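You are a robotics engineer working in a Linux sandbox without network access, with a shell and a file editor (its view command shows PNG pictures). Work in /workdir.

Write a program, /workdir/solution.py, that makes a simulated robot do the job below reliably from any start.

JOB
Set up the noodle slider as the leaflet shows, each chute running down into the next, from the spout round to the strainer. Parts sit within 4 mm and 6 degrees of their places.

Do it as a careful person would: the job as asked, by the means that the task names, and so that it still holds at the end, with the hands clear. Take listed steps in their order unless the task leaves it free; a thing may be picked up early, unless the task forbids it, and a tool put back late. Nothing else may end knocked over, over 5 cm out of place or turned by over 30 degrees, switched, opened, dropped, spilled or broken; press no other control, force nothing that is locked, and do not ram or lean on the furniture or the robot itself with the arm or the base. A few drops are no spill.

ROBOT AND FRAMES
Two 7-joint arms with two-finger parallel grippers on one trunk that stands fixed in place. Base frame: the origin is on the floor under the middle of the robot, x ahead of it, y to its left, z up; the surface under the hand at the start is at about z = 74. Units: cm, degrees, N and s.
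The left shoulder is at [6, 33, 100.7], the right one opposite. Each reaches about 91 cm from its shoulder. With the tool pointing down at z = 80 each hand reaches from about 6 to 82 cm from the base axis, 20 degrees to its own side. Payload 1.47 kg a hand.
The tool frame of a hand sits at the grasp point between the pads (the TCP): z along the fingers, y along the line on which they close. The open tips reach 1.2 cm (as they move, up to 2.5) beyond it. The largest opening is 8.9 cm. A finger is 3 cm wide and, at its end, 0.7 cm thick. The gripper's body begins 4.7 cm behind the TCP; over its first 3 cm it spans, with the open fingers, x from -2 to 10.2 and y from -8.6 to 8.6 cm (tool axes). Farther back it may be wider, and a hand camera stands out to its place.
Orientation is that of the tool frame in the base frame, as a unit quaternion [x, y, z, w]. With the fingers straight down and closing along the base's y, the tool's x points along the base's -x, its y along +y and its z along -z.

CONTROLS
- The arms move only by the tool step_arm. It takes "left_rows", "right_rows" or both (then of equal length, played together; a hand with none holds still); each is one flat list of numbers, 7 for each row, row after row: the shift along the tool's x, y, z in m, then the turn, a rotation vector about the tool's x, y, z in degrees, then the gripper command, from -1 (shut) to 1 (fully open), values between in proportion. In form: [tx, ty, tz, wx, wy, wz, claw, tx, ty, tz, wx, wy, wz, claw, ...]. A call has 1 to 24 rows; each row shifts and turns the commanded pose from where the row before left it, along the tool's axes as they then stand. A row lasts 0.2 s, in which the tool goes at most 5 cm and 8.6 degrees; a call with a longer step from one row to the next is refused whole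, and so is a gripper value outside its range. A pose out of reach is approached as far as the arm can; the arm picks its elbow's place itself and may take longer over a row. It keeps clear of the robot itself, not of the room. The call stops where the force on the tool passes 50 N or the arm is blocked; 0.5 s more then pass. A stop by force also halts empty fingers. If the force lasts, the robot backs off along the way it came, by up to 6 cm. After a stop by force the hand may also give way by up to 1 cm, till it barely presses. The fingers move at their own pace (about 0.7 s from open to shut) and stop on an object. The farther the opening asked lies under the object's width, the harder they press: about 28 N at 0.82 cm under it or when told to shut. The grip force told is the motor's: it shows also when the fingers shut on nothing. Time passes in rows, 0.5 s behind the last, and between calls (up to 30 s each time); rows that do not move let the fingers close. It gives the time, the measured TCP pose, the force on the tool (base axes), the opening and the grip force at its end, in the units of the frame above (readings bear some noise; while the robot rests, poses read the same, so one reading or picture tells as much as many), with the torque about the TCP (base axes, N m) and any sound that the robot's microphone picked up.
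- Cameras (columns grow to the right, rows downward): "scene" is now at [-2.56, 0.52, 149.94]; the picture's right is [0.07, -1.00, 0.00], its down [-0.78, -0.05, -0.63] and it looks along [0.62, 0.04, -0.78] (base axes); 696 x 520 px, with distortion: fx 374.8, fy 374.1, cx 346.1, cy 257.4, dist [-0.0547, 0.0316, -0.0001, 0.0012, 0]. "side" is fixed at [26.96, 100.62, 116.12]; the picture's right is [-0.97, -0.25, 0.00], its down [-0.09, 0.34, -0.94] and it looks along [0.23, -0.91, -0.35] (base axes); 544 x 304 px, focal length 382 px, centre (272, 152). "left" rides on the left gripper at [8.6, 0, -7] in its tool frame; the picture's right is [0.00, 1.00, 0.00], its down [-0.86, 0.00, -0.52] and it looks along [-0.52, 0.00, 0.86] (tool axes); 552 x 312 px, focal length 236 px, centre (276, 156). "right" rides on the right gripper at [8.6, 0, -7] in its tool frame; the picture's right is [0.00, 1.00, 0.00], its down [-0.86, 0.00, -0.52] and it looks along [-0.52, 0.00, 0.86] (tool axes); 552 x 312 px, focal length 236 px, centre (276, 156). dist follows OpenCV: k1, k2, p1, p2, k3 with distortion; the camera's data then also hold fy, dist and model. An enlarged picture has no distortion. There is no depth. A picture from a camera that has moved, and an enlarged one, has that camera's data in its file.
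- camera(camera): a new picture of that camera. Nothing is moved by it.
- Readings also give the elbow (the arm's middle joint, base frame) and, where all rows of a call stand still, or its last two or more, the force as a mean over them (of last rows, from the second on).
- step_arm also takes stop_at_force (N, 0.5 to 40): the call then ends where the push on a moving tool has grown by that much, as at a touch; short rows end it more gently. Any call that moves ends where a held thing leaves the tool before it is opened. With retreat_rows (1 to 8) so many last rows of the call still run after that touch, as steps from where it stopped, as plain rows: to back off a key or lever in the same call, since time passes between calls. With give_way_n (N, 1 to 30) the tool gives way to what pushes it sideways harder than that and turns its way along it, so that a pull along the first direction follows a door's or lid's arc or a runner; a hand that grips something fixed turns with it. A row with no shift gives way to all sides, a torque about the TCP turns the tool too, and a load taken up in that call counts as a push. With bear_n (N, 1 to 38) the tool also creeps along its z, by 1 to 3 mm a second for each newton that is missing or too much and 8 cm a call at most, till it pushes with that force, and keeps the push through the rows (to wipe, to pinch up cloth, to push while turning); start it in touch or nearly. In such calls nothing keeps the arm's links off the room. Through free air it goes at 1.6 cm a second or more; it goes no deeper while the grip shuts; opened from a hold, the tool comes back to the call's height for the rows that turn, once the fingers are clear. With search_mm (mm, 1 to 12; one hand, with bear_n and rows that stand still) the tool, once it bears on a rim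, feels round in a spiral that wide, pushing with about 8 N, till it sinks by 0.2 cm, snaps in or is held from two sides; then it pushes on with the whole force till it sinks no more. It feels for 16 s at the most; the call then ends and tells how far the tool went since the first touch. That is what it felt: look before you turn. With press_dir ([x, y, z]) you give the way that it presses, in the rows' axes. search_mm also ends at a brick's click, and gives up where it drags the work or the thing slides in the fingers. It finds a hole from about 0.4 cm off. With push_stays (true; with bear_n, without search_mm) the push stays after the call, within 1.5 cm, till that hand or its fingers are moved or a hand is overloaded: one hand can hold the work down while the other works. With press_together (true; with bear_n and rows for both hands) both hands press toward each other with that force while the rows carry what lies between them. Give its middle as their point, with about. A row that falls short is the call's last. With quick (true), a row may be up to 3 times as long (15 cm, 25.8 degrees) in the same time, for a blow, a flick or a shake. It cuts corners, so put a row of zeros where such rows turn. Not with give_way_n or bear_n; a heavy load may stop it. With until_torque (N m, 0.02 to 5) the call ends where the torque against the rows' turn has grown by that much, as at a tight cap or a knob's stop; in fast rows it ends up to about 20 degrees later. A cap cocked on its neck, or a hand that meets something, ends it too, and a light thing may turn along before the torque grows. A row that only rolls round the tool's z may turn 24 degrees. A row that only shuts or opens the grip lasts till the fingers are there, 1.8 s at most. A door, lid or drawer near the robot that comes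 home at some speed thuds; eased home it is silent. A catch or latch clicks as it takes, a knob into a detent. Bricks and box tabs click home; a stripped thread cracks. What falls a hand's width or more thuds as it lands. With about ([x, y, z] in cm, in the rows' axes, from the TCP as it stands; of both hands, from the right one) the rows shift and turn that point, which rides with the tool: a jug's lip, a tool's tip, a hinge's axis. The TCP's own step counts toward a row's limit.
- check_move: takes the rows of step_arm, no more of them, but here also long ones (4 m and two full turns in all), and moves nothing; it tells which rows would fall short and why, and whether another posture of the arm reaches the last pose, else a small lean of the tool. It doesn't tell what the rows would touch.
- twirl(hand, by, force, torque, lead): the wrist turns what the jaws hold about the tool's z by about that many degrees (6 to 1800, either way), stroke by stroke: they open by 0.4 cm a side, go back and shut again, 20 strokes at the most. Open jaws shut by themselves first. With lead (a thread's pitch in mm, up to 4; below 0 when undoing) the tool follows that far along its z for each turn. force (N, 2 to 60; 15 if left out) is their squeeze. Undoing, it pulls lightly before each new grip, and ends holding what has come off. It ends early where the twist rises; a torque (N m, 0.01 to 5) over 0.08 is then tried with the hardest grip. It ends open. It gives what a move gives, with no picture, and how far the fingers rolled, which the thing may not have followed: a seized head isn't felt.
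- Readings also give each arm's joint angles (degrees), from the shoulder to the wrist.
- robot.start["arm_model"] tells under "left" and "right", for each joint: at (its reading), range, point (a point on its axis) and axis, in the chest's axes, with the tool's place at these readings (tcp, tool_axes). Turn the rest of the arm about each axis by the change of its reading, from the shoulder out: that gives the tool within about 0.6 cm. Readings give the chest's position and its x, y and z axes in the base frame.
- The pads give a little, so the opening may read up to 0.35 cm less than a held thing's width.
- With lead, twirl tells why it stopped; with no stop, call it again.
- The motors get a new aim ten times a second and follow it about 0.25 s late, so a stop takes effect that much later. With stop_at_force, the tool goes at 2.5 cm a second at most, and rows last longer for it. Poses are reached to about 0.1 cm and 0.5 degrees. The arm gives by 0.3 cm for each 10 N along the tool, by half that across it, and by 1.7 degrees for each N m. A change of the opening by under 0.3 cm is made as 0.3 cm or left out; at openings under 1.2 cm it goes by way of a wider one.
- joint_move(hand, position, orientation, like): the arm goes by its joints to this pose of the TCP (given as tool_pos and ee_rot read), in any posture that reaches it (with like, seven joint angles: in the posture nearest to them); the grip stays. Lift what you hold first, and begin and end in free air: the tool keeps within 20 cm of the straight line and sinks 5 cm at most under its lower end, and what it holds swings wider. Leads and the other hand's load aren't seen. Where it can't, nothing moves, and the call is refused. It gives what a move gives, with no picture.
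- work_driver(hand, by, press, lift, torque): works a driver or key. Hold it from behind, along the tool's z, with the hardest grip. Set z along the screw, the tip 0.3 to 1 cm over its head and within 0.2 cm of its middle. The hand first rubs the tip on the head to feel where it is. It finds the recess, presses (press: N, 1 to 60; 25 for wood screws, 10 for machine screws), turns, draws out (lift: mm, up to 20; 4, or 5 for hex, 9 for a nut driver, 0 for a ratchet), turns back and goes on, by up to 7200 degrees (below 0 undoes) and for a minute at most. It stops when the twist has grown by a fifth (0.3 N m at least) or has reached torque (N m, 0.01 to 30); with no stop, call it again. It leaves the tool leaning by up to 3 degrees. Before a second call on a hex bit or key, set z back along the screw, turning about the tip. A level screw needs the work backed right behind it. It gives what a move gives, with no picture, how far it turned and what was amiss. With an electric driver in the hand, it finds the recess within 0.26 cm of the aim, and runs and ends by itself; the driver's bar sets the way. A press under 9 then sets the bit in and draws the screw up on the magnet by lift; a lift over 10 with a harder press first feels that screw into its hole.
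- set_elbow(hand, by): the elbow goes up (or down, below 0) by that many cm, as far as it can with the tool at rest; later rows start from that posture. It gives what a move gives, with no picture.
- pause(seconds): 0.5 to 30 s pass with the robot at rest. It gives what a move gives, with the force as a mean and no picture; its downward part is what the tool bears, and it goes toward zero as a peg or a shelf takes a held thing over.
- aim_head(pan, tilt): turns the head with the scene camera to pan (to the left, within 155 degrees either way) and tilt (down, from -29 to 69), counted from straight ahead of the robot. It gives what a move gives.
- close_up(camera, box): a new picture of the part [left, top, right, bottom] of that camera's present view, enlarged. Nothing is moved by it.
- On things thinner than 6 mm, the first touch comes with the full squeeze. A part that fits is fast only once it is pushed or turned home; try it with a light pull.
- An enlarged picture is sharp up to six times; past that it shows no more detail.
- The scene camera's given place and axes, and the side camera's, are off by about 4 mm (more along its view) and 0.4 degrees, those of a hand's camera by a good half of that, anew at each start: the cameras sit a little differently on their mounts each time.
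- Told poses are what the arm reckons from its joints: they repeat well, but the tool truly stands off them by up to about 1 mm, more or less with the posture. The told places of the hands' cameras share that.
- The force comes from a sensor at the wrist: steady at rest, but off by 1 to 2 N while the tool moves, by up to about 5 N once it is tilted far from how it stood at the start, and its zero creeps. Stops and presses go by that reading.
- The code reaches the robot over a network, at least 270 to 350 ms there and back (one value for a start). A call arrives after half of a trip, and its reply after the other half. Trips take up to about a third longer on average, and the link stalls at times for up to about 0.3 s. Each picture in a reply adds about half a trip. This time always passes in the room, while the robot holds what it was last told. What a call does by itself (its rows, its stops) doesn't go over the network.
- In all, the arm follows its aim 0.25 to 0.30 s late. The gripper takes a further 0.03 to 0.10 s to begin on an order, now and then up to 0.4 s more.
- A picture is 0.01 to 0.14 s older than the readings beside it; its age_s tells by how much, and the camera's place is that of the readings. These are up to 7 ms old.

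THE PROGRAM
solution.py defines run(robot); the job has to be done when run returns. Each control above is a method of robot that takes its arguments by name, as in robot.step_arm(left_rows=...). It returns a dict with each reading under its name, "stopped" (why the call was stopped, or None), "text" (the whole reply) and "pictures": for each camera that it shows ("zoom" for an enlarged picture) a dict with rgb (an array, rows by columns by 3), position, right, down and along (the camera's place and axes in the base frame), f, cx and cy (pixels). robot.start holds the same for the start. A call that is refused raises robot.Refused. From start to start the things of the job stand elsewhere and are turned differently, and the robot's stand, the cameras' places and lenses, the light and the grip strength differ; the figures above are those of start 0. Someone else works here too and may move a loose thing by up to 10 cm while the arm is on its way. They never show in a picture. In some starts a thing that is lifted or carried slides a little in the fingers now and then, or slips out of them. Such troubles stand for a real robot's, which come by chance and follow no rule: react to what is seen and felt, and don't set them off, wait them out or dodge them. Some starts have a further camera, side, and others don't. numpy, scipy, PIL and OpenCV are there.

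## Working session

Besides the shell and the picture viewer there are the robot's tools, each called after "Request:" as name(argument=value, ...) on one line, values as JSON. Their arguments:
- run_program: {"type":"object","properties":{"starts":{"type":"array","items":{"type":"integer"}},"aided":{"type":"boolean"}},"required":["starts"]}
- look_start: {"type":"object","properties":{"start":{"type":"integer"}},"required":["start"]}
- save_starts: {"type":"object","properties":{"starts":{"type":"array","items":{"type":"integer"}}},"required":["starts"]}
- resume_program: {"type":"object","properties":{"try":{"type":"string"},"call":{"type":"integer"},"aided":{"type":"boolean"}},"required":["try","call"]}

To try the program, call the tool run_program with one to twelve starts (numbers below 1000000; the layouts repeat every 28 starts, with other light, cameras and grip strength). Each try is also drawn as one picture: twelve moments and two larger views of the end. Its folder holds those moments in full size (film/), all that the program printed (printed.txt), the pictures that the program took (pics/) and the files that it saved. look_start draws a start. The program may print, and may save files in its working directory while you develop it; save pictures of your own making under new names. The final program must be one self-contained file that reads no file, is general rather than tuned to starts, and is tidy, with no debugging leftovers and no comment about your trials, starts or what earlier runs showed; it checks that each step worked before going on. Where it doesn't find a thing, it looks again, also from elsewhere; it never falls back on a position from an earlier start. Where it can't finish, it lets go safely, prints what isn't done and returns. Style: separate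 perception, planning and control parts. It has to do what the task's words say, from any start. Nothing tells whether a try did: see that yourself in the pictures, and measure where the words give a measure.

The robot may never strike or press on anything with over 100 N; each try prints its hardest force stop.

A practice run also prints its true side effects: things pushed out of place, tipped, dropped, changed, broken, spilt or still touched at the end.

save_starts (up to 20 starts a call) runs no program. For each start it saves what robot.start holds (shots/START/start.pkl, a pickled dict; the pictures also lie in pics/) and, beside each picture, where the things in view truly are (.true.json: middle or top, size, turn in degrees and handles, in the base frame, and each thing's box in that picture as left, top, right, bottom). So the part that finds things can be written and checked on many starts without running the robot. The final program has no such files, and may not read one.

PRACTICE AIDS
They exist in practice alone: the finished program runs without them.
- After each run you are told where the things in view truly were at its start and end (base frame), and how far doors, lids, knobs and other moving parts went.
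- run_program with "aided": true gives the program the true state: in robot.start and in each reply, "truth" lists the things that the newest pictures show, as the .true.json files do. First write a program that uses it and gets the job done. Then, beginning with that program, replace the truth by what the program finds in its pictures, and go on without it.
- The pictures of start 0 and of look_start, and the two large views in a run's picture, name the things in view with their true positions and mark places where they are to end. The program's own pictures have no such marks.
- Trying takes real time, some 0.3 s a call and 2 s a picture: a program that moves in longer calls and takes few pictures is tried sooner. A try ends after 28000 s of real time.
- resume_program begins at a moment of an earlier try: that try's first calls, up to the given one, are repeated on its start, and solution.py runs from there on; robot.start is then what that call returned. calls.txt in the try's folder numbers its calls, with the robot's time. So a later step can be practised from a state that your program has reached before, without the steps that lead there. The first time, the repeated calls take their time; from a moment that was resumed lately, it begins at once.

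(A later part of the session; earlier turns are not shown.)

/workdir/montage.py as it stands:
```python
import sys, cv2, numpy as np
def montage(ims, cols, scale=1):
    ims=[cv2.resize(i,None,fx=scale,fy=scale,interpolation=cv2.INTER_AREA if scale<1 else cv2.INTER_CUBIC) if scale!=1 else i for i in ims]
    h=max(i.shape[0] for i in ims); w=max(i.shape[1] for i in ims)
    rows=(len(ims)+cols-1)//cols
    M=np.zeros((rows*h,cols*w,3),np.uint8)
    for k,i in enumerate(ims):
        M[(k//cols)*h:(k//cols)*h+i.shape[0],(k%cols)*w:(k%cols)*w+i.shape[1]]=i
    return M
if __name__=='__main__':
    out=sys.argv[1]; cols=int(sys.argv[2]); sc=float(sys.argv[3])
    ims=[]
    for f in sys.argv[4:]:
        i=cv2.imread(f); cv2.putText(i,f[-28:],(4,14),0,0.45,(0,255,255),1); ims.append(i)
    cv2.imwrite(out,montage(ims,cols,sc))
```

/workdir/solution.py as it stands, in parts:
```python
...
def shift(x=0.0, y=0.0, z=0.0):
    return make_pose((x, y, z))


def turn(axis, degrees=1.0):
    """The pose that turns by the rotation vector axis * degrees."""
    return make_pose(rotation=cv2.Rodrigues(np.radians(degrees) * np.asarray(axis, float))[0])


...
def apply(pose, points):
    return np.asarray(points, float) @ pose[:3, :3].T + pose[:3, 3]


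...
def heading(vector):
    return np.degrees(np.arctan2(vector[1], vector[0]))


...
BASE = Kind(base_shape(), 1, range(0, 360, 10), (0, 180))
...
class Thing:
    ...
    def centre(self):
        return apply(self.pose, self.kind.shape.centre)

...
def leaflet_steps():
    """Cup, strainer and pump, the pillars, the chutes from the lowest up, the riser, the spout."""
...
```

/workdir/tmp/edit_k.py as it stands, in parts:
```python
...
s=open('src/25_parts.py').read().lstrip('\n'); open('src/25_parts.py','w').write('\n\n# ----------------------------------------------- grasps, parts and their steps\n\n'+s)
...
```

Request:
run_program(starts=[26,27,42,43,44,45,46,49,50,51,53,54])

```text
start 26: the program ran to its end; ended at 1265 s after 681 calls; force stops 0; side effects: none; picture: runs/050_start26/film.png
truly, at the start (base frame, cm): shortest pillar middle [33.8, 28.4, 76.8], turned 106.0 degrees; noodle chute middle [35.3, -33.6, 76.4], turned 96.0 degrees; short pillar middle [60.7, 38.8, 79.7], turned -97.0 degrees; noodle chute middle [42.3, -32.1, 76.4], turned -89.0 degrees; tall pillar middle [58.8, 22.7, 82.0], turned -97.0 degrees; noodle chute middle [48.6, -29.8, 76.4], turned -93.0 degrees; tallest pillar middle [60.0, 33.4, 84.2], turned -97.0 degrees; noodle chute middle [56.8, -35.1, 76.4], turned 92.0 degrees; water pump middle [50.0, 19.3, 76.0], turned 155.0 degrees; noodle strainer middle [65.4, 12.9, 75.6], turned 171.0 degrees; dipping cup middle [41.1, 19.8, 76.8], turned -164.0 degrees; riser pipe middle [61.3, 44.1, 85.0], turned -97.0 degrees; water spout middle [42.2, 33.0, 76.1], turned 48.0 degrees; slider base middle [50.3, 0.0, 76.6], turned -90.0 degrees; slider leaflet middle [80.3, 3.1, 87.3], turned -89.0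 degrees; pillar holder middle [60.0, 33.4, 75.0], turned -97.0 degrees
truly, at the end (base frame, cm): shortest pillar middle [44.0, -5.5, 77.5], turned 91.0 degrees; noodle chute middle [52.5, -11.0, 85.9], turned -180.0 degrees; short pillar middle [52.5, -11.0, 79.7], turned -180.0 degrees; noodle chute middle [49.5, 3.0, 94.9], turned 0.0 degrees; tall pillar middle [58.0, -2.5, 82.0], turned -90.0 degrees; noodle chute middle [58.0, -2.5, 90.4], turned -90.0 degrees; tallest pillar middle [49.5, 3.0, 84.2], turned -90.0 degrees; noodle chute middle [44.0, -5.5, 81.4], turned 91.0 degrees; water pump middle [44.0, 10.6, 78.0], turned 90.0 degrees; noodle strainer middle [44.0, 3.1, 77.6], turned -177.0 degrees; dipping cup middle [56.0, 10.6, 78.8], turned -159.0 degrees; riser pipe middle [44.0, 10.2, 89.0], turned -90.0 degrees; water spout middle [44.0, 6.0, 99.8], turned -90.0 degrees
The noodle slider is set up.

start 27: the program ran to its end; ended at 1276 s after 682 calls; force stops 0; side effects: none; picture: runs/050_start27/film.png
truly, at the start (base frame, cm): shortest pillar middle [53.1, 30.7, 76.8], turned 105.0 degrees; noodle chute middle [38.2, -14.6, 76.4], turned 81.0 degrees; short pillar middle [63.8, 36.0, 79.7], turned -92.0 degrees; noodle chute middle [55.2, -35.9, 76.4], turned -96.0 degrees; tall pillar middle [63.2, 19.8, 82.0], turned -92.0 degrees; noodle chute middle [58.8, -20.9, 76.4], turned -179.0 degrees; tallest pillar middle [63.6, 30.6, 84.2], turned -92.0 degrees; noodle chute middle [76.8, -28.3, 76.4], turned -162.0 degrees; water pump middle [73.2, 32.3, 76.0], turned 24.0 degrees; noodle strainer middle [68.6, 55.2, 75.6], turned 168.0 degrees; dipping cup middle [35.9, 23.4, 76.8], turned -46.0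 degrees; riser pipe middle [63.9, 41.4, 85.0], turned -92.0 degrees; water spout middle [45.7, 24.0, 76.1], turned -113.0 degrees; pillar holder middle [63.6, 30.6, 75.0], turned -92.0 degrees; slider base middle [55.3, 0.0, 76.6], turned -90.0 degrees
truly, at the end (base frame, cm): shortest pillar middle [49.0, -5.5, 77.5], turned 90.0 degrees; noodle chute middle [49.0, -5.5, 81.4], turned 90.0 degrees; short pillar middle [57.5, -11.0, 79.7], turned -180.0 degrees; noodle chute middle [54.5, 3.0, 94.9], turned 1.0 degrees; tall pillar middle [63.0, -2.5, 82.0], turned -90.0 degrees; noodle chute middle [57.5, -11.0, 85.9], turned -180.0 degrees; tallest pillar middle [54.5, 3.0, 84.2], turned -90.0 degrees; noodle chute middle [63.0, -2.5, 90.4], turned -90.0 degrees; water pump middle [48.9, 10.6, 78.0], turned 0.0 degrees; noodle strainer middle [49.0, 3.1, 77.6], turned 169.0 degrees; dipping cup middle [61.0, 10.6, 78.8], turned -42.0 degrees; riser pipe middle [48.8, 10.2, 89.0], turned -90.0 degrees; water spout middle [48.8, 6.0, 99.8], turned -90.0 degrees
The noodle slider is set up.

start 42: the program ran to its end; ended at 1449 s after 805 calls; force stops 0; side effects: none; picture: runs/050_start42/film.png
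truly, at the start (base frame, cm): shortest pillar middle [50.5, 32.3, 76.8], turned -68.0 degrees; noodle chute middle [26.3, -42.9, 76.4], turned 96.0 degrees; short pillar middle [58.8, 26.7, 79.7], turned -95.0 degrees; noodle chute middle [34.8, -44.4, 76.4], turned 80.0 degrees; tall pillar middle [57.4, 10.5, 82.0], turned -95.0 degrees; noodle chute middle [44.4, -40.0, 76.4], turned -105.0 degrees; tallest pillar middle [58.3, 21.3, 84.2], turned -95.0 degrees; noodle chute middle [58.7, -42.2, 76.4], turned 117.0 degrees; water pump middle [44.4, 37.8, 76.0], turned -66.0 degrees; noodle strainer middle [31.4, 26.8, 75.6], turned 168.0 degrees; dipping cup middle [59.9, 41.1, 76.8], turned 156.0 degrees; riser pipe middle [59.3, 32.0, 85.0], turned -95.0 degrees; water spout middle [38.4, 13.0, 76.1], turned -62.0 degrees; slider base middle [45.3, -10.0, 76.6], turned -90.0 degrees; pillar holder middle [58.3, 21.3, 75.0], turned -95.0 degrees; slider leaflet middle [78.1, -4.7, 87.3], turned -87.0 degrees
truly, at the end (base frame, cm): shortest pillar middle [38.9, -15.6, 77.5], turned -90.0 degrees; noodle chute middle [44.4, -7.1, 94.9], turned 1.0 degrees; short pillar middle [47.5, -21.0, 79.7], turned -179.0 degrees; noodle chute middle [52.9, -12.5, 90.4], turned -90.0 degrees; tall pillar middle [52.9, -12.5, 82.0], turned -90.0 degrees; noodle chute middle [47.5, -21.0, 85.9], turned -179.0 degrees; tallest pillar middle [44.4, -7.1, 84.2], turned -89.0 degrees; noodle chute middle [38.9, -15.6, 81.4], turned 90.0 degrees; water pump middle [38.9, 0.5, 78.0], turned -90.0 degrees; noodle strainer middle [38.9, -7.0, 77.6], turned 169.0 degrees; dipping cup middle [50.9, 0.5, 78.8], turned 139.0 degrees; riser pipe middle [38.8, 0.1, 89.0], turned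 -90.0 degrees; water spout middle [38.7, -4.1, 99.8], turned -90.0 degrees
At the chute on the short pillar: the chute isn't where it should be.
The noodle slider is set up.

start 43: the program ran to its end; ended at 1704 s after 915 calls; force stops 0; side effects: none; picture: runs/050_start43/film.png
truly, at the start (base frame, cm): shortest pillar middle [47.1, 53.5, 76.8], turned 41.0 degrees; noodle chute middle [27.6, -17.4, 76.4], turned 65.0 degrees; short pillar middle [57.4, 41.2, 79.7], turned -104.0 degrees; noodle chute middle [43.0, -26.3, 76.4], turned -161.0 degrees; tall pillar middle [53.3, 25.5, 82.0], turned -104.0 degrees; noodle chute middle [61.7, -25.9, 76.4], turned -177.0 degrees; tallest pillar middle [56.0, 35.9, 84.2], turned -104.0 degrees; noodle chute middle [59.9, -6.4, 76.4], turned 92.0 degrees; water pump middle [34.2, 43.6, 76.0], turned 81.0 degrees; noodle strainer middle [27.1, 47.0, 75.6], turned -179.0 degrees; dipping cup middle [30.1, 27.8, 76.8], turned 20.0 degrees; riser pipe middle [58.7, 46.4, 85.0], turned -104.0 degrees; water spout middle [27.6, 11.4, 76.1], turned 20.0 degrees; slider base middle [45.3, 5.0, 76.6], turned -90.0 degrees; pillar holder middle [56.0, 35.9, 75.0], turned -104.0 degrees
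truly, at the end (base frame, cm): shortest pillar middle [39.1, -0.5, 77.5], turned 90.0 degrees; noodle chute middle [47.6, -6.0, 85.9], turned 180.0 degrees; short pillar middle [47.6, -6.0, 79.7], turned -90.0 degrees; noodle chute middle [53.1, 2.5, 90.4], turned -90.0 degrees; tall pillar middle [53.1, 2.5, 82.0], turned -90.0 degrees; noodle chute middle [44.6, 8.0, 94.9], turned 0.0 degrees; tallest pillar middle [44.6, 8.0, 84.2], turned -90.0 degrees; noodle chute middle [39.1, -0.5, 81.4], turned 90.0 degrees; water pump middle [39.1, 15.5, 78.0], turned 90.0 degrees; noodle strainer middle [39.1, 8.1, 77.6], turned -147.0 degrees; dipping cup middle [51.1, 15.6, 78.8], turned 23.0 degrees; riser pipe middle [39.1, 15.2, 89.0], turned -90.0 degrees; water spout middle [39.2, 11.0, 99.8], turned -90.0 degrees
At the chute on the short pillar: the chute slipped out of the fingers.
At the spout: the spout is no longer between the fingers.
The noodle slider is set up.

start 44: the program ran to its end; ended at 1194 s after 664 calls; force stops 0; side effects: none; picture: runs/050_start44/film.png
truly, at the start (base frame, cm): shortest pillar middle [63.8, 10.5, 76.8], turned -3.0 degrees; noodle chute middle [31.2, -24.8, 76.4], turned -88.0 degrees; short pillar middle [47.8, 38.1, 79.7], turned -81.0 degrees; noodle chute middle [38.4, -24.6, 76.4], turned -95.0 degrees; tall pillar middle [50.3, 22.1, 82.0], turned -81.0 degrees; noodle chute middle [40.5, -42.3, 76.4], turned 159.0 degrees; tallest pillar middle [48.7, 32.8, 84.2], turned -81.0 degrees; noodle chute middle [58.7, -34.5, 76.4], turned -69.0 degrees; water pump middle [62.7, 42.8, 76.0], turned -76.0 degrees; noodle strainer middle [27.4, -1.4, 75.6], turned 110.0 degrees; dipping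 cup middle [28.0, 18.7, 76.8], turned 173.0 degrees; riser pipe middle [47.0, 43.5, 85.0], turned -81.0 degrees; water spout middle [35.2, 32.1, 76.1], turned -91.0 degrees; pillar holder middle [48.7, 32.8, 75.0], turned -81.0 degrees; slider base middle [45.3, 0.0, 76.6], turned -90.0 degrees; slider leaflet middle [78.5, -7.3, 87.3], turned -90.0 degrees
truly, at the end (base frame, cm): shortest pillar middle [39.0, -5.5, 77.5], turned 0.0 degrees; noodle chute middle [44.5, 3.0, 94.9], turned 0.0 degrees; short pillar middle [47.5, -11.0, 79.7], turned -90.0 degrees; noodle chute middle [53.0, -2.5, 90.4], turned -90.0 degrees; tall pillar middle [53.0, -2.5, 82.0], turned -90.0 degrees; noodle chute middle [47.5, -11.0, 85.9], turned -180.0 degrees; tallest pillar middle [44.5, 3.0, 84.2], turned -90.0 degrees; noodle chute middle [39.0, -5.5, 81.4], turned 90.0 degrees; water pump middle [39.0, 10.6, 78.0], turned -90.0 degrees; noodle strainer middle [39.0, 3.1, 77.6], turned 109.0 degrees; dipping cup middle [51.0, 10.6, 78.8], turned -175.0 degrees; riser pipe middle [39.0, 10.2, 89.0], turned -90.0 degrees; water spout middle [39.0, 6.0, 99.8], turned -90.0 degrees
The noodle slider is set up.

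start 45: the program ran to its end; ended at 1202 s after 662 calls; force stops 0; side effects: none; picture: runs/050_start45/film.png
truly, at the start (base frame, cm): shortest pillar middle [36.0, 22.5, 76.8], turned 49.0 degrees; noodle chute middle [38.5, -26.2, 76.4], turned -174.0 degrees; short pillar middle [61.5, 39.9, 79.7], turned -82.0 degrees; noodle chute middle [49.9, -41.0, 76.4], turned 78.0 degrees; tall pillar middle [63.7, 23.9, 82.0], turned -82.0 degrees; noodle chute middle [62.3, -32.7, 76.4], turned -84.0 degrees; tallest pillar middle [62.2, 34.6, 84.2], turned -82.0 degrees; noodle chute middle [63.3, -20.8, 76.4], turned 3.0 degrees; water pump middle [43.0, 24.8, 76.0], turned 51.0 degrees; noodle strainer middle [46.7, 34.6, 75.6], turned -75.0 degrees; dipping cup middle [36.0, 33.6, 76.8], turned -108.0 degrees; riser pipe middle [60.7, 45.3, 85.0], turned -82.0 degrees; water spout middle [33.1, 8.6, 76.1], turned 37.0 degrees; slider base middle [50.3, 0.0, 76.6], turned -90.0 degrees; pillar holder middle [62.2, 34.6, 75.0], turned -82.0 degrees; slider leaflet middle [84.9, 5.4, 87.3], turned -87.0 degrees
truly, at the end (base frame, cm): shortest pillar middle [44.0, -5.6, 77.5], turned 90.0 degrees; noodle chute middle [52.5, -11.0, 85.9], turned 180.0 degrees; short pillar middle [52.5, -11.0, 79.7], turned 180.0 degrees; noodle chute middle [44.0, -5.6, 81.4], turned 90.0 degrees; tall pillar middle [58.0, -2.5, 82.0], turned -90.0 degrees; noodle chute middle [58.0, -2.5, 90.4], turned -90.0 degrees; tallest pillar middle [49.5, 3.0, 84.2], turned -90.0 degrees; noodle chute middle [49.4, 3.0, 94.9], turned 0.0 degrees; water pump middle [44.0, 10.6, 78.0], turned 90.0 degrees; noodle strainer middle [44.0, 3.1, 77.6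], turned -73.0 degrees; dipping cup middle [56.0, 10.6, 78.8], turned -110.0 degrees; riser pipe middle [44.1, 10.2, 89.0], turned -90.0 degrees; water spout middle [44.1, 6.0, 99.8], turned -90.0 degrees
The noodle slider is set up.

start 46: the program ran to its end; ended at 1363 s after 716 calls; force stops 0; side effects: none; picture: runs/050_start46/film.png
truly, at the start (base frame, cm): shortest pillar middle [36.8, 23.8, 76.8], turned -12.0 degrees; noodle chute middle [36.5, -31.1, 76.4], turned -103.0 degrees; short pillar middle [50.5, 41.2, 79.7], turned -78.0 degrees; noodle chute middle [29.0, -1.8, 76.4], turned -87.0 degrees; tall pillar middle [54.0, 25.3, 82.0], turned -78.0 degrees; noodle chute middle [44.5, -33.0, 76.4], turned 90.0 degrees; tallest pillar middle [51.6, 35.9, 84.2], turned -78.0 degrees; noodle chute middle [65.2, -19.4, 76.4], turned 160.0 degrees; water pump middle [52.6, 56.7, 76.0], turned -149.0 degrees; noodle strainer middle [68.7, 36.6, 75.6], turned 139.0 degrees; dipping cup middle [35.1, 39.6, 76.8], turned 72.0 degrees; riser pipe middle [49.3, 46.4, 85.0], turned -78.0 degrees; water spout middle [34.2, 52.5, 76.1], turned 100.0 degrees; slider base middle [45.3, 5.0, 76.6], turned -90.0 degrees; pillar holder middle [51.6, 35.9, 75.0], turned -78.0 degrees; slider leaflet middle [72.9, 8.5, 87.3], turned -87.0 degrees
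truly, at the end (base frame, cm): shortest pillar middle [39.0, -0.5, 77.5], turned 0.0 degrees; noodle chute middle [53.0, 2.5, 90.4], turned -90.0 degrees; short pillar middle [47.5, -6.0, 79.7], turned -90.0 degrees; noodle chute middle [39.0, -0.5, 81.4], turned 90.0 degrees; tall pillar middle [53.0, 2.5, 82.0], turned -90.0 degrees; noodle chute middle [44.4, 8.0, 94.9], turned 0.0 degrees; tallest pillar middle [44.4, 8.0, 84.2], turned -90.0 degrees; noodle chute middle [47.5, -6.0, 85.9], turned -180.0 degrees; water pump middle [38.9, 15.6, 78.0], turned -180.0 degrees; noodle strainer middle [38.9, 8.1, 77.6], turned 122.0 degrees; dipping cup middle [50.9, 15.6, 78.8], turned 60.0 degrees; riser pipe middle [38.9, 15.2, 89.0], turned -90.0 degrees; water spout middle [38.9, 11.0, 99.8], turned -90.0 degrees
At the dipping cup: the fingers met something before the dipping cup.
The noodle slider is set up.

start 49: the program ran to its end; ended at 2036 s after 988 calls; force stops 0; side effects: none; picture: runs/050_start49/film.png
truly, at the start (base frame, cm): shortest pillar middle [46.8, 40.3, 76.8], turned 115.0 degrees; noodle chute middle [34.0, -18.9, 76.4], turned 113.0 degrees; short pillar middle [60.1, 46.4, 79.7], turned -92.0 degrees; noodle chute middle [42.8, -21.4, 76.4], turned -89.0 degrees; tall pillar middle [59.7, 30.2, 82.0], turned -92.0 degrees; noodle chute middle [54.6, -20.3, 76.4], turned 116.0 degrees; tallest pillar middle [60.0, 41.0, 84.2], turned -92.0 degrees; noodle chute middle [74.8, -22.1, 76.4], turned -2.0 degrees; water pump middle [31.6, 17.0, 76.0], turned 93.0 degrees; noodle strainer middle [35.2, 30.8, 75.6], turned -78.0 degrees; dipping cup middle [73.6, 41.9, 76.8], turned 93.0 degrees; riser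 pipe middle [60.3, 51.8, 85.0], turned -92.0 degrees; water spout middle [41.3, 49.0, 76.1], turned -139.0 degrees; slider base middle [50.3, 10.0, 76.6], turned -90.0 degrees; pillar holder middle [60.0, 41.0, 75.0], turned -92.0 degrees
truly, at the end (base frame, cm): shortest pillar middle [44.1, 4.5, 77.5], turned 0.0 degrees; noodle chute middle [44.1, 4.5, 81.4], turned 90.0 degrees; short pillar middle [52.6, -1.0, 79.7], turned -90.0 degrees; noodle chute middle [58.1, 7.5, 90.4], turned -90.0 degrees; tall pillar middle [58.1, 7.5, 82.0], turned -90.0 degrees; noodle chute middle [52.6, -1.0, 85.9], turned -180.0 degrees; tallest pillar middle [49.6, 13.0, 84.2], turned -90.0 degrees; noodle chute middle [49.6, 13.0, 94.9], turned 0.0 degrees; water pump middle [44.1, 20.6, 78.0], turned 90.0 degrees; noodle strainer middle [44.1, 13.1, 77.6], turned -80.0 degrees; dipping cup middle [56.1, 20.6, 78.8], turned 100.0 degrees; riser pipe middle [44.1, 20.2, 89.0], turned -90.0 degrees; water spout middle [44.1, 16.0, 99.8], turned -90.0 degrees
At the dipping cup: the dipping cup slipped out of the fingers.
At the shortest pillar: the shortest pillar slipped out of the fingers.
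At the shortest pillar: the fingers didn't shut on the shortest pillar.
At the chute on the tallest pillar: the chute slipped out of the fingers.
The noodle slider is set up.

start 50: the program ran to its end; ended at 1482 s after 794 calls; force stops 0; side effects: none; picture: runs/050_start50/film.png
truly, at the start (base frame, cm): shortest pillar middle [70.4, 35.2, 76.8], turned 155.0 degrees; noodle chute middle [35.1, -36.8, 76.4], turned -78.0 degrees; short pillar middle [62.7, 31.3, 79.7], turned -95.0 degrees; noodle chute middle [52.9, -32.9, 76.4], turned 92.0 degrees; tall pillar middle [61.3, 15.2, 82.0], turned -95.0 degrees; noodle chute middle [30.9, -18.7, 76.4], turned -87.0 degrees; tallest pillar middle [62.3, 25.9, 84.2], turned -95.0 degrees; noodle chute middle [66.0, -32.7, 76.4], turned 69.0 degrees; water pump middle [33.8, 6.0, 76.0], turned 73.0 degrees; noodle strainer middle [49.6, 18.5, 75.6], turned 97.0 degrees; dipping cup middle [46.6, 37.4, 76.8], turned 18.0 degrees; riser pipe middle [63.2, 36.7, 85.0], turned -95.0 degrees; water spout middle [41.1, 27.7, 76.1], turned 119.0 degrees; slider base middle [50.3, -5.0, 76.6], turned -90.0 degrees; pillar holder middle [62.3, 25.9, 75.0], turned -95.0 degrees; slider leaflet middle [83.3, -8.3, 87.3], turned -93.0 degrees
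truly, at the end (base frame, cm): shortest pillar middle [44.0, -10.5, 77.5], turned -180.0 degrees; noodle chute middle [58.0, -7.5, 90.4], turned -90.0 degrees; short pillar middle [52.5, -16.0, 79.7], turned 180.0 degrees; noodle chute middle [52.6, -16.0, 85.9], turned 180.0 degrees; tall pillar middle [58.0, -7.5, 82.0], turned -90.0 degrees; noodle chute middle [49.5, -2.0, 94.9], turned 0.0 degrees; tallest pillar middle [49.5, -2.0, 84.2], turned -90.0 degrees; noodle chute middle [44.0, -10.6, 81.4], turned 90.0 degrees; water pump middle [44.0, 5.6, 78.0], turned 90.0 degrees; noodle strainer middle [44.0, -1.9, 77.6], turned 99.0 degrees; dipping cup middle [56.0, 5.6, 78.8], turned 11.0 degrees; riser pipe middle [44.1, 5.2, 89.0], turned -90.0 degrees; water spout middle [44.2, 1.0, 99.8], turned -90.0 degrees
The noodle slider is set up.

start 51: the program ran to its end; ended at 1289 s after 684 calls; force stops 0; side effects: none; picture: runs/050_start51/film.png
truly, at the start (base frame, cm): shortest pillar middle [64.2, -3.0, 76.8], turned -112.0 degrees; noodle chute middle [33.7, -30.8, 76.4], turned 96.0 degrees; short pillar middle [53.1, 33.1, 79.7], turned -95.0 degrees; noodle chute middle [42.1, -32.5, 76.4], turned -96.0 degrees; tall pillar middle [51.6, 17.0, 82.0], turned -95.0 degrees; noodle chute middle [50.8, -31.7, 76.4], turned 86.0 degrees; tallest pillar middle [52.6, 27.7, 84.2], turned -95.0 degrees; noodle chute middle [62.5, -34.9, 76.4], turned -117.0 degrees; water pump middle [36.4, 27.4, 76.0], turned 165.0 degrees; noodle strainer middle [74.4, 35.8, 75.6], turned -44.0 degrees; dipping cup middle [54.9, 46.4, 76.8], turned 8.0 degrees; riser pipe middle [53.6, 38.5, 85.0], turned -95.0 degrees; water spout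 middle [32.7, 11.6, 76.1], turned 68.0 degrees; slider base middle [50.3, -5.0, 76.6], turned -90.0 degrees; slider leaflet middle [78.9, -1.3, 87.3], turned -96.0 degrees
truly, at the end (base frame, cm): shortest pillar middle [44.0, -10.5, 77.5], turned -90.0 degrees; noodle chute middle [52.5, -16.1, 85.9], turned -180.0 degrees; short pillar middle [52.5, -16.0, 79.7], turned -180.0 degrees; noodle chute middle [49.5, -2.0, 94.9], turned 0.0 degrees; tall pillar middle [58.0, -7.5, 82.0], turned -90.0 degrees; noodle chute middle [44.0, -10.5, 81.4], turned 90.0 degrees; tallest pillar middle [49.5, -2.0, 84.2], turned -90.0 degrees; noodle chute middle [58.0, -7.5, 90.4], turned -90.0 degrees; water pump middle [44.0, 5.5, 78.0], turned -180.0 degrees; noodle strainer middle [44.0, -1.9, 77.7], turned -45.0 degrees; dipping cup middle [56.0, 5.5, 78.8], turned 2.0 degrees; riser pipe middle [44.0, 5.1, 89.0], turned -90.0 degrees; water spout middle [44.0, 0.9, 99.8], turned -90.0 degrees
At the strainer: the strainer doesn't sit right.
The noodle slider is set up.

start 53: the program ran to its end; ended at 1664 s after 899 calls; force stops 0; side effects: none; picture: runs/050_start53/film.png
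truly, at the start (base frame, cm): shortest pillar middle [67.2, 11.0, 76.8], turned 110.0 degrees; noodle chute middle [36.5, -26.3, 76.4], turned 92.0 degrees; short pillar middle [59.0, 41.0, 79.7], turned -73.0 degrees; noodle chute middle [36.6, -40.4, 76.4], turned 161.0 degrees; tall pillar middle [63.9, 25.6, 82.0], turned -73.0 degrees; noodle chute middle [32.4, -7.7, 76.4], turned 114.0 degrees; tallest pillar middle [60.7, 35.9, 84.2], turned -73.0 degrees; noodle chute middle [64.2, -25.9, 76.4], turned -24.0 degrees; water pump middle [32.7, 29.5, 76.0], turned 42.0 degrees; noodle strainer middle [38.1, 50.6, 75.6], turned 121.0 degrees; dipping cup middle [48.0, 24.6, 76.8], turned 82.0 degrees; riser pipe middle [57.4, 46.2, 85.0], turned -73.0 degrees; water spout middle [31.8, 18.4, 76.1], turned 50.0 degrees; slider base middle [50.3, 0.0, 76.6], turned -90.0 degrees; pillar holder middle [60.7, 35.9, 75.0], turned -73.0 degrees
truly, at the end (base frame, cm): shortest pillar middle [43.9, -5.5, 77.5], turned 90.0 degrees; noodle chute middle [43.9, -5.5, 81.4], turned 90.0 degrees; short pillar middle [52.4, -11.0, 79.7], turned -180.0 degrees; noodle chute middle [57.9, -2.4, 90.4], turned -90.0 degrees; tall pillar middle [57.9, -2.5, 82.0], turned -90.0 degrees; noodle chute middle [52.4, -11.0, 85.9], turned -180.0 degrees; tallest pillar middle [49.4, 3.0, 84.2], turned -90.0 degrees; noodle chute middle [49.3, 3.0, 94.9], turned 0.0 degrees; water pump middle [43.8, 10.6, 78.0], turned 0.0 degrees; noodle strainer middle [43.9, 3.1, 77.6], turned 119.0 degrees; dipping cup middle [55.9, 10.6, 78.8], turned 81.0 degrees; riser pipe middle [43.7, 10.2, 89.0], turned -90.0 degrees; water spout middle [43.7, 6.0, 99.8], turned -90.0 degrees
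The noodle slider is set up.

start 54: the program ran to its end; ended at 1233 s after 678 calls; force stops 0; side effects: none; picture: runs/050_start54/film.png
truly, at the start (base frame, cm): shortest pillar middle [33.8, 28.4, 76.8], turned 106.0 degrees; noodle chute middle [35.3, -33.6, 76.4], turned 96.0 degrees; short pillar middle [60.7, 38.8, 79.7], turned -97.0 degrees; noodle chute middle [42.3, -32.1, 76.4], turned -89.0 degrees; tall pillar middle [58.8, 22.7, 82.0], turned -97.0 degrees; noodle chute middle [48.6, -29.8, 76.4], turned -93.0 degrees; tallest pillar middle [60.0, 33.4, 84.2], turned -97.0 degrees; noodle chute middle [56.8, -35.1, 76.4], turned 92.0 degrees; water pump middle [50.0, 19.3, 76.0], turned 155.0 degrees; noodle strainer middle [65.4, 12.9, 75.6], turned 171.0 degrees; dipping cup middle [41.1, 19.8, 76.8], turned -164.0 degrees; riser pipe middle [61.3, 44.1, 85.0], turned -97.0 degrees; water spout middle [42.2, 33.0, 76.1], turned 48.0 degrees; slider base middle [50.3, 0.0, 76.6], turned -90.0 degrees; pillar holder middle [60.0, 33.4, 75.0], turned -97.0 degrees; slider leaflet middle [80.3, 3.1, 87.3], turned -89.0 degrees
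truly, at the end (base frame, cm): shortest pillar middle [44.0, -5.5, 77.5], turned 90.0 degrees; noodle chute middle [52.5, -11.0, 85.9], turned 180.0 degrees; short pillar middle [52.5, -11.0, 79.7], turned 180.0 degrees; noodle chute middle [49.5, 3.0, 94.9], turned 0.0 degrees; tall pillar middle [58.0, -2.5, 82.0], turned -90.0 degrees; noodle chute middle [58.0, -2.5, 90.4], turned -90.0 degrees; tallest pillar middle [49.5, 3.0, 84.2], turned -90.0 degrees; noodle chute middle [44.0, -5.5, 81.4], turned 90.0 degrees; water pump middle [43.9, 10.5, 78.0], turned 90.0 degrees; noodle strainer middle [44.0, 3.1, 77.6], turned -170.0 degrees; dipping cup middle [56.0, 10.5, 78.8], turned -166.0 degrees; riser pipe middle [44.0, 10.1, 89.0], turned -90.0 degrees; water spout middle [44.0, 6.0, 99.8], turned -90.0 degrees
The noodle slider is set up.
```

```bash
cd /workdir && ls runs/050_start26 runs/050_start26/film | head -40; md5sum solution.py final_050.py; cat > tmp/endcheck.py <<'E'
from dev import *
# true end middles and turns from the run's report: p0, p1, p2, p3, chutes low..high, pump, strainer, cup, riser, spout
D={
26:((50.3,0),"44 -5.5 77.5 91;52.5 -11 79.7 -180;58 -2.5 82 -90;49.5 3 84.2 -90;44 -5.5 81.4 91;52.5 -11 85.9 -180;58 -2.5 90.4 -90;49.5 3 94.9 0;44 10.6 78 90;44 3.1 77.6 0;56 10.6 78.8 0;44 10.2 89 -90;44 6 99.8 -90"),
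27:((55.3,0),"49 -5.5 77.5 90;57.5 -11 79.7 -180;63 -2.5 82 -90;54.5 3 84.2 -90;49 -5.5 81.4 90;57.5 -11 85.9 -180;63 -2.5 90.4 -90;54.5 3 94.9 1;48.9 10.6 78 0;49 3.1 77.6 0;61 10.6 78.8 0;48.8 10.2 89 -90;48.8 6 99.8 -90"),
42:((45.3,-10),"38.9 -15.6 77.5 -90;47.5 -21 79.7 -179;52.9 -12.5 82 -90;44.4 -7.1 84.2 -89;38.9 -15.6 81.4 90;47.5 -21 85.9 -179;52.9 -12.5 90.4 -90;44.4 -7.1 94.9 1;38.9 .5 78 -90;38.9 -7 77.6 0;50.9 .5 78.8 0;38.8 .1 89 -90;38.7 -4.1 99.8 -90"),
43:((45.3,5),"39.1 -.5 77.5 90;47.6 -6 79.7 -90;53.1 2.5 82 -90;44.6 8 84.2 -90;39.1 -.5 81.4 90;47.6 -6 85.9 180;53.1 2.5 90.4 -90;44.6 8 94.9 0;39.1 15.5 78 90;39.1 8.1 77.6 0;51.1 15.6 78.8 0;39.1 15.2 89 -90;39.2 11 99.8 -90"),
44:((45.3,0),"39 -5.5 77.5 0;47.5 -11 79.7 -90;53 -2.5 82 -90;44.5 3 84.2 -90;39 -5.5 81.4 90;47.5 -11 85.9 -180;53 -2.5 90.4 -90;44.5 3 94.9 0;39 10.6 78 -90;39 3.1 77.6 0;51 10.6 78.8 0;39 10.2 89 -90;39 6 99.8 -90"),
45:((50.3,0),"44 -5.6 77.5 90;52.5 -11 79.7 180;58 -2.5 82 -90;49.5 3 84.2 -90;44 -5.6 81.4 90;52.5 -11 85.9 180;58 -2.5 90.4 -90;49.4 3 94.9 0;44 10.6 78 90;44 3.1 77.6 0;56 10.6 78.8 0;44.1 10.2 89 -90;44.1 6 99.8 -90"),
46:((45.3,5),"39 -.5 77.5 0;47.5 -6 79.7 -90;53 2.5 82 -90;44.4 8 84.2 -90;39 -.5 81.4 90;47.5 -6 85.9 -180;53 2.5 90.4 -90;44.4 8 94.9 0;38.9 15.6 78 -180;38.9 8.1 77.6 0;50.9 15.6 78.8 0;38.9 15.2 89 -90;38.9 11 99.8 -90"),
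49:((50.3,10),"44.1 4.5 77.5 0;52.6 -1 79.7 -90;58.1 7.5 82 -90;49.6 13 84.2 -90;44.1 4.5 81.4 90;52.6 -1 85.9 -180;58.1 7.5 90.4 -90;49.6 13 94.9 0;44.1 20.6 78 90;44.1 13.1 77.6 0;56.1 20.6 78.8 0;44.1 20.2 89 -90;44.1 16 99.8 -90"),
50:((50.3,-5),"44 -10.5 77.5 -180;52.5 -16 79.7 180;58 -7.5 82 -90;49.5 -2 84.2 -90;44 -10.6 81.4 90;52.6 -16 85.9 180;58 -7.5 90.4 -90;49.5 -2 94.9 0;44 5.6 78 90;44 -1.9 77.6 0;56 5.6 78.8 0;44.1 5.2 89 -90;44.2 1 99.8 -90"),
51:((50.3,-5),"44 -10.5 77.5 -90;52.5 -16 79.7 -180;58 -7.5 82 -90;49.5 -2 84.2 -90;44 -10.5 81.4 90;52.5 -16.1 85.9 -180;58 -7.5 90.4 -90;49.5 -2 94.9 0;44 5.5 78 -180;44 -1.9 77.7 0;56 5.5 78.8 0;44 5.1 89 -90;44 .9 99.8 -90"),
53:((50.3,0),"43.9 -5.5 77.5 90;52.4 -11 79.7 -180;57.9 -2.5 82 -90;49.4 3 84.2 -90;43.9 -5.5 81.4 90;52.4 -11 85.9 -180;57.9 -2.4 90.4 -90;49.3 3 94.9 0;43.8 10.6 78 0;43.9 3.1 77.6 0;55.9 10.6 78.8 0;43.7 10.2 89 -90;43.7 6 99.8 -90"),
54:((50.3,0),"44 -5.5 77.5 90;52.5 -11 79.7 180;58 -2.5 82 -90;49.5 3 84.2 -90;44 -5.5 81.4 90;52.5 -11 85.9 180;58 -2.5 90.4 -90;49.5 3 94.9 0;43.9 10.5 78 90;44 3.1 77.6 0;56 10.5 78.8 0;44 10.1 89 -90;44 6 99.8 -90")}
S={s.name:s for s in leaflet_steps()}
sizes=("shortest","short","tall","tallest")
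order=[f"{s} pillar" for s in sizes]+[f"chute on the {s} pillar" for s in sizes]+["pump","strainer","dipping cup","riser pipe","spout"]
print('mm off the plumb place / degrees of turn;',order)
for st,(b,txt) in D.items():
    B=shift(*b,74)@turn(Z,-90)@shift(-BASE.shape.centre[0],-BASE.shape.centre[1]); out=[]
    for n,row in zip(order,txt.split(';')):
        v=np.array(row.split(),float); s=S[n]; P=B@s.place; per=360/s.kind.turns
        d=v[:3]-apply(P,s.kind.shape.centre); a=0 if s.kind.turns>4 else abs((v[3]-heading(P[:,0])+per/2)%per-per/2)
        out.append('%4.1f/%.0f'%(10*np.linalg.norm(d),a))
    print(st,*out, 'spout d',d)
E
./py tmp/endcheck.py
```

```text
runs/050_start26:
calls.txt
film
film.png
pics
printed.txt
solution.py

runs/050_start26/film:
00_0s.png
01_48s.png
02_100s.png
03_153s.png
04_215s.png
05_301s.png
06_414s.png
07_574s.png
08_789s.png
09_929s.png
10_1088s.png
11_1265s.png
b8ce44f7600d9782ab92ca0049f0d17c  solution.py
b8ce44f7600d9782ab92ca0049f0d17c  final_050.py
mm off the plumb place / degrees of turn; ['shortest pillar', 'short pillar', 'tall pillar', 'tallest pillar', 'chute on the shortest pillar', 'chute on the short pillar', 'chute on the tall pillar', 'chute on the tallest pillar', 'pump', 'strainer', 'dipping cup', 'riser pipe', 'spout']
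26  0.5/1  0.7/0  0.5/0  0.7/0  0.5/1  0.5/0  0.5/0  0.5/0  0.5/0  0.7/0  1.0/0  4.0/0  9.2/0 spout d [ 0.05 -0.9  -0.18]
27  0.5/0  0.7/0  0.5/0  0.7/0  0.5/0  0.5/0  0.5/0  0.5/1  0.5/0  0.7/0  1.0/0  4.3/0  9.3/0 spout d [-0.15 -0.9  -0.18]
42  1.1/0  0.7/1  0.5/0  1.2/1  1.1/0  0.5/1  0.5/0  1.1/1  1.1/0  1.2/0  1.4/0  5.2/0 10.5/0 spout d [-0.25 -1.   -0.18]
43  1.5/0  1.6/0  1.5/0  1.6/0  1.5/0  1.5/0  1.5/0  1.5/0  1.8/0  1.6/0  1.7/0  4.3/0  9.5/0 spout d [ 0.25 -0.9  -0.18]
44  0.5/0  0.7/0  0.5/0  0.7/0  0.5/0  0.5/0  0.5/0  0.5/0  0.5/0  0.7/0  1.0/0  4.0/0  9.2/0 spout d [ 0.05 -0.9  -0.18]
45  1.1/0  0.7/0  0.5/0  0.7/0  1.1/0  0.5/0  0.5/0  0.5/0  0.5/0  0.7/0  1.0/0  4.3/0  9.3/0 spout d [ 0.15 -0.9  -0.18]
46  0.5/0  0.7/0  0.5/0  0.7/0  0.5/0  0.5/0  0.5/0  0.5/0  0.5/0  0.7/0  1.0/0  4.0/0  9.2/0 spout d [-0.05 -0.9  -0.18]
49  1.5/0  1.6/0  1.5/0  1.6/0  1.5/0  1.5/0  1.5/0  1.5/0  1.5/0  1.6/0  1.7/0  4.3/0  9.3/0 spout d [ 0.15 -0.9  -0.18]
50  0.5/0  0.7/0  0.5/0  0.7/0  1.1/0  1.5/0  0.5/0  0.5/0  0.5/0  0.7/0  1.0/0  4.3/0  9.5/0 spout d [ 0.25 -0.9  -0.18]
51  0.5/0  0.7/0  0.5/0  0.7/0  0.5/0  1.1/0  0.5/0  0.5/0  1.1/0  1.6/0  1.4/0  5.0/0 10.2/0 spout d [ 0.05 -1.   -0.18]
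53  0.5/0  0.7/0  0.5/0  0.7/0  0.5/0  0.5/0  1.1/0  1.5/0  1.5/0  0.7/0  1.0/0  4.7/0  9.5/0 spout d [-0.25 -0.9  -0.18]
54  0.5/0  0.7/0  0.5/0  0.7/0  0.5/0  0.5/0  0.5/0  0.5/0  1.1/0  0.7/0  1.4/0  5.0/0  9.2/0 spout d [ 0.05 -0.9  -0.18]
```

View /workdir/runs/050_start49/film.png

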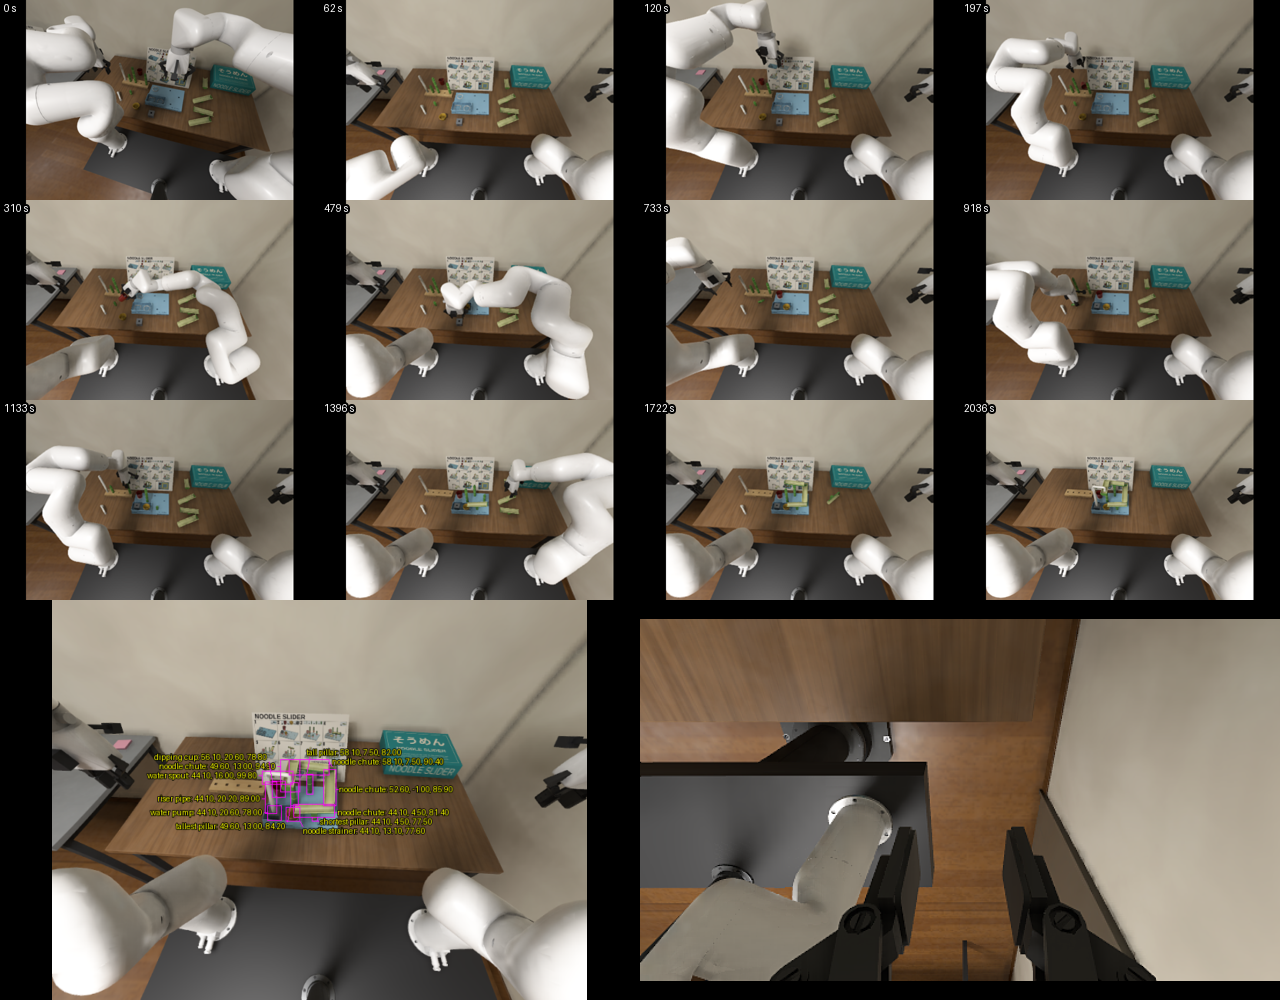

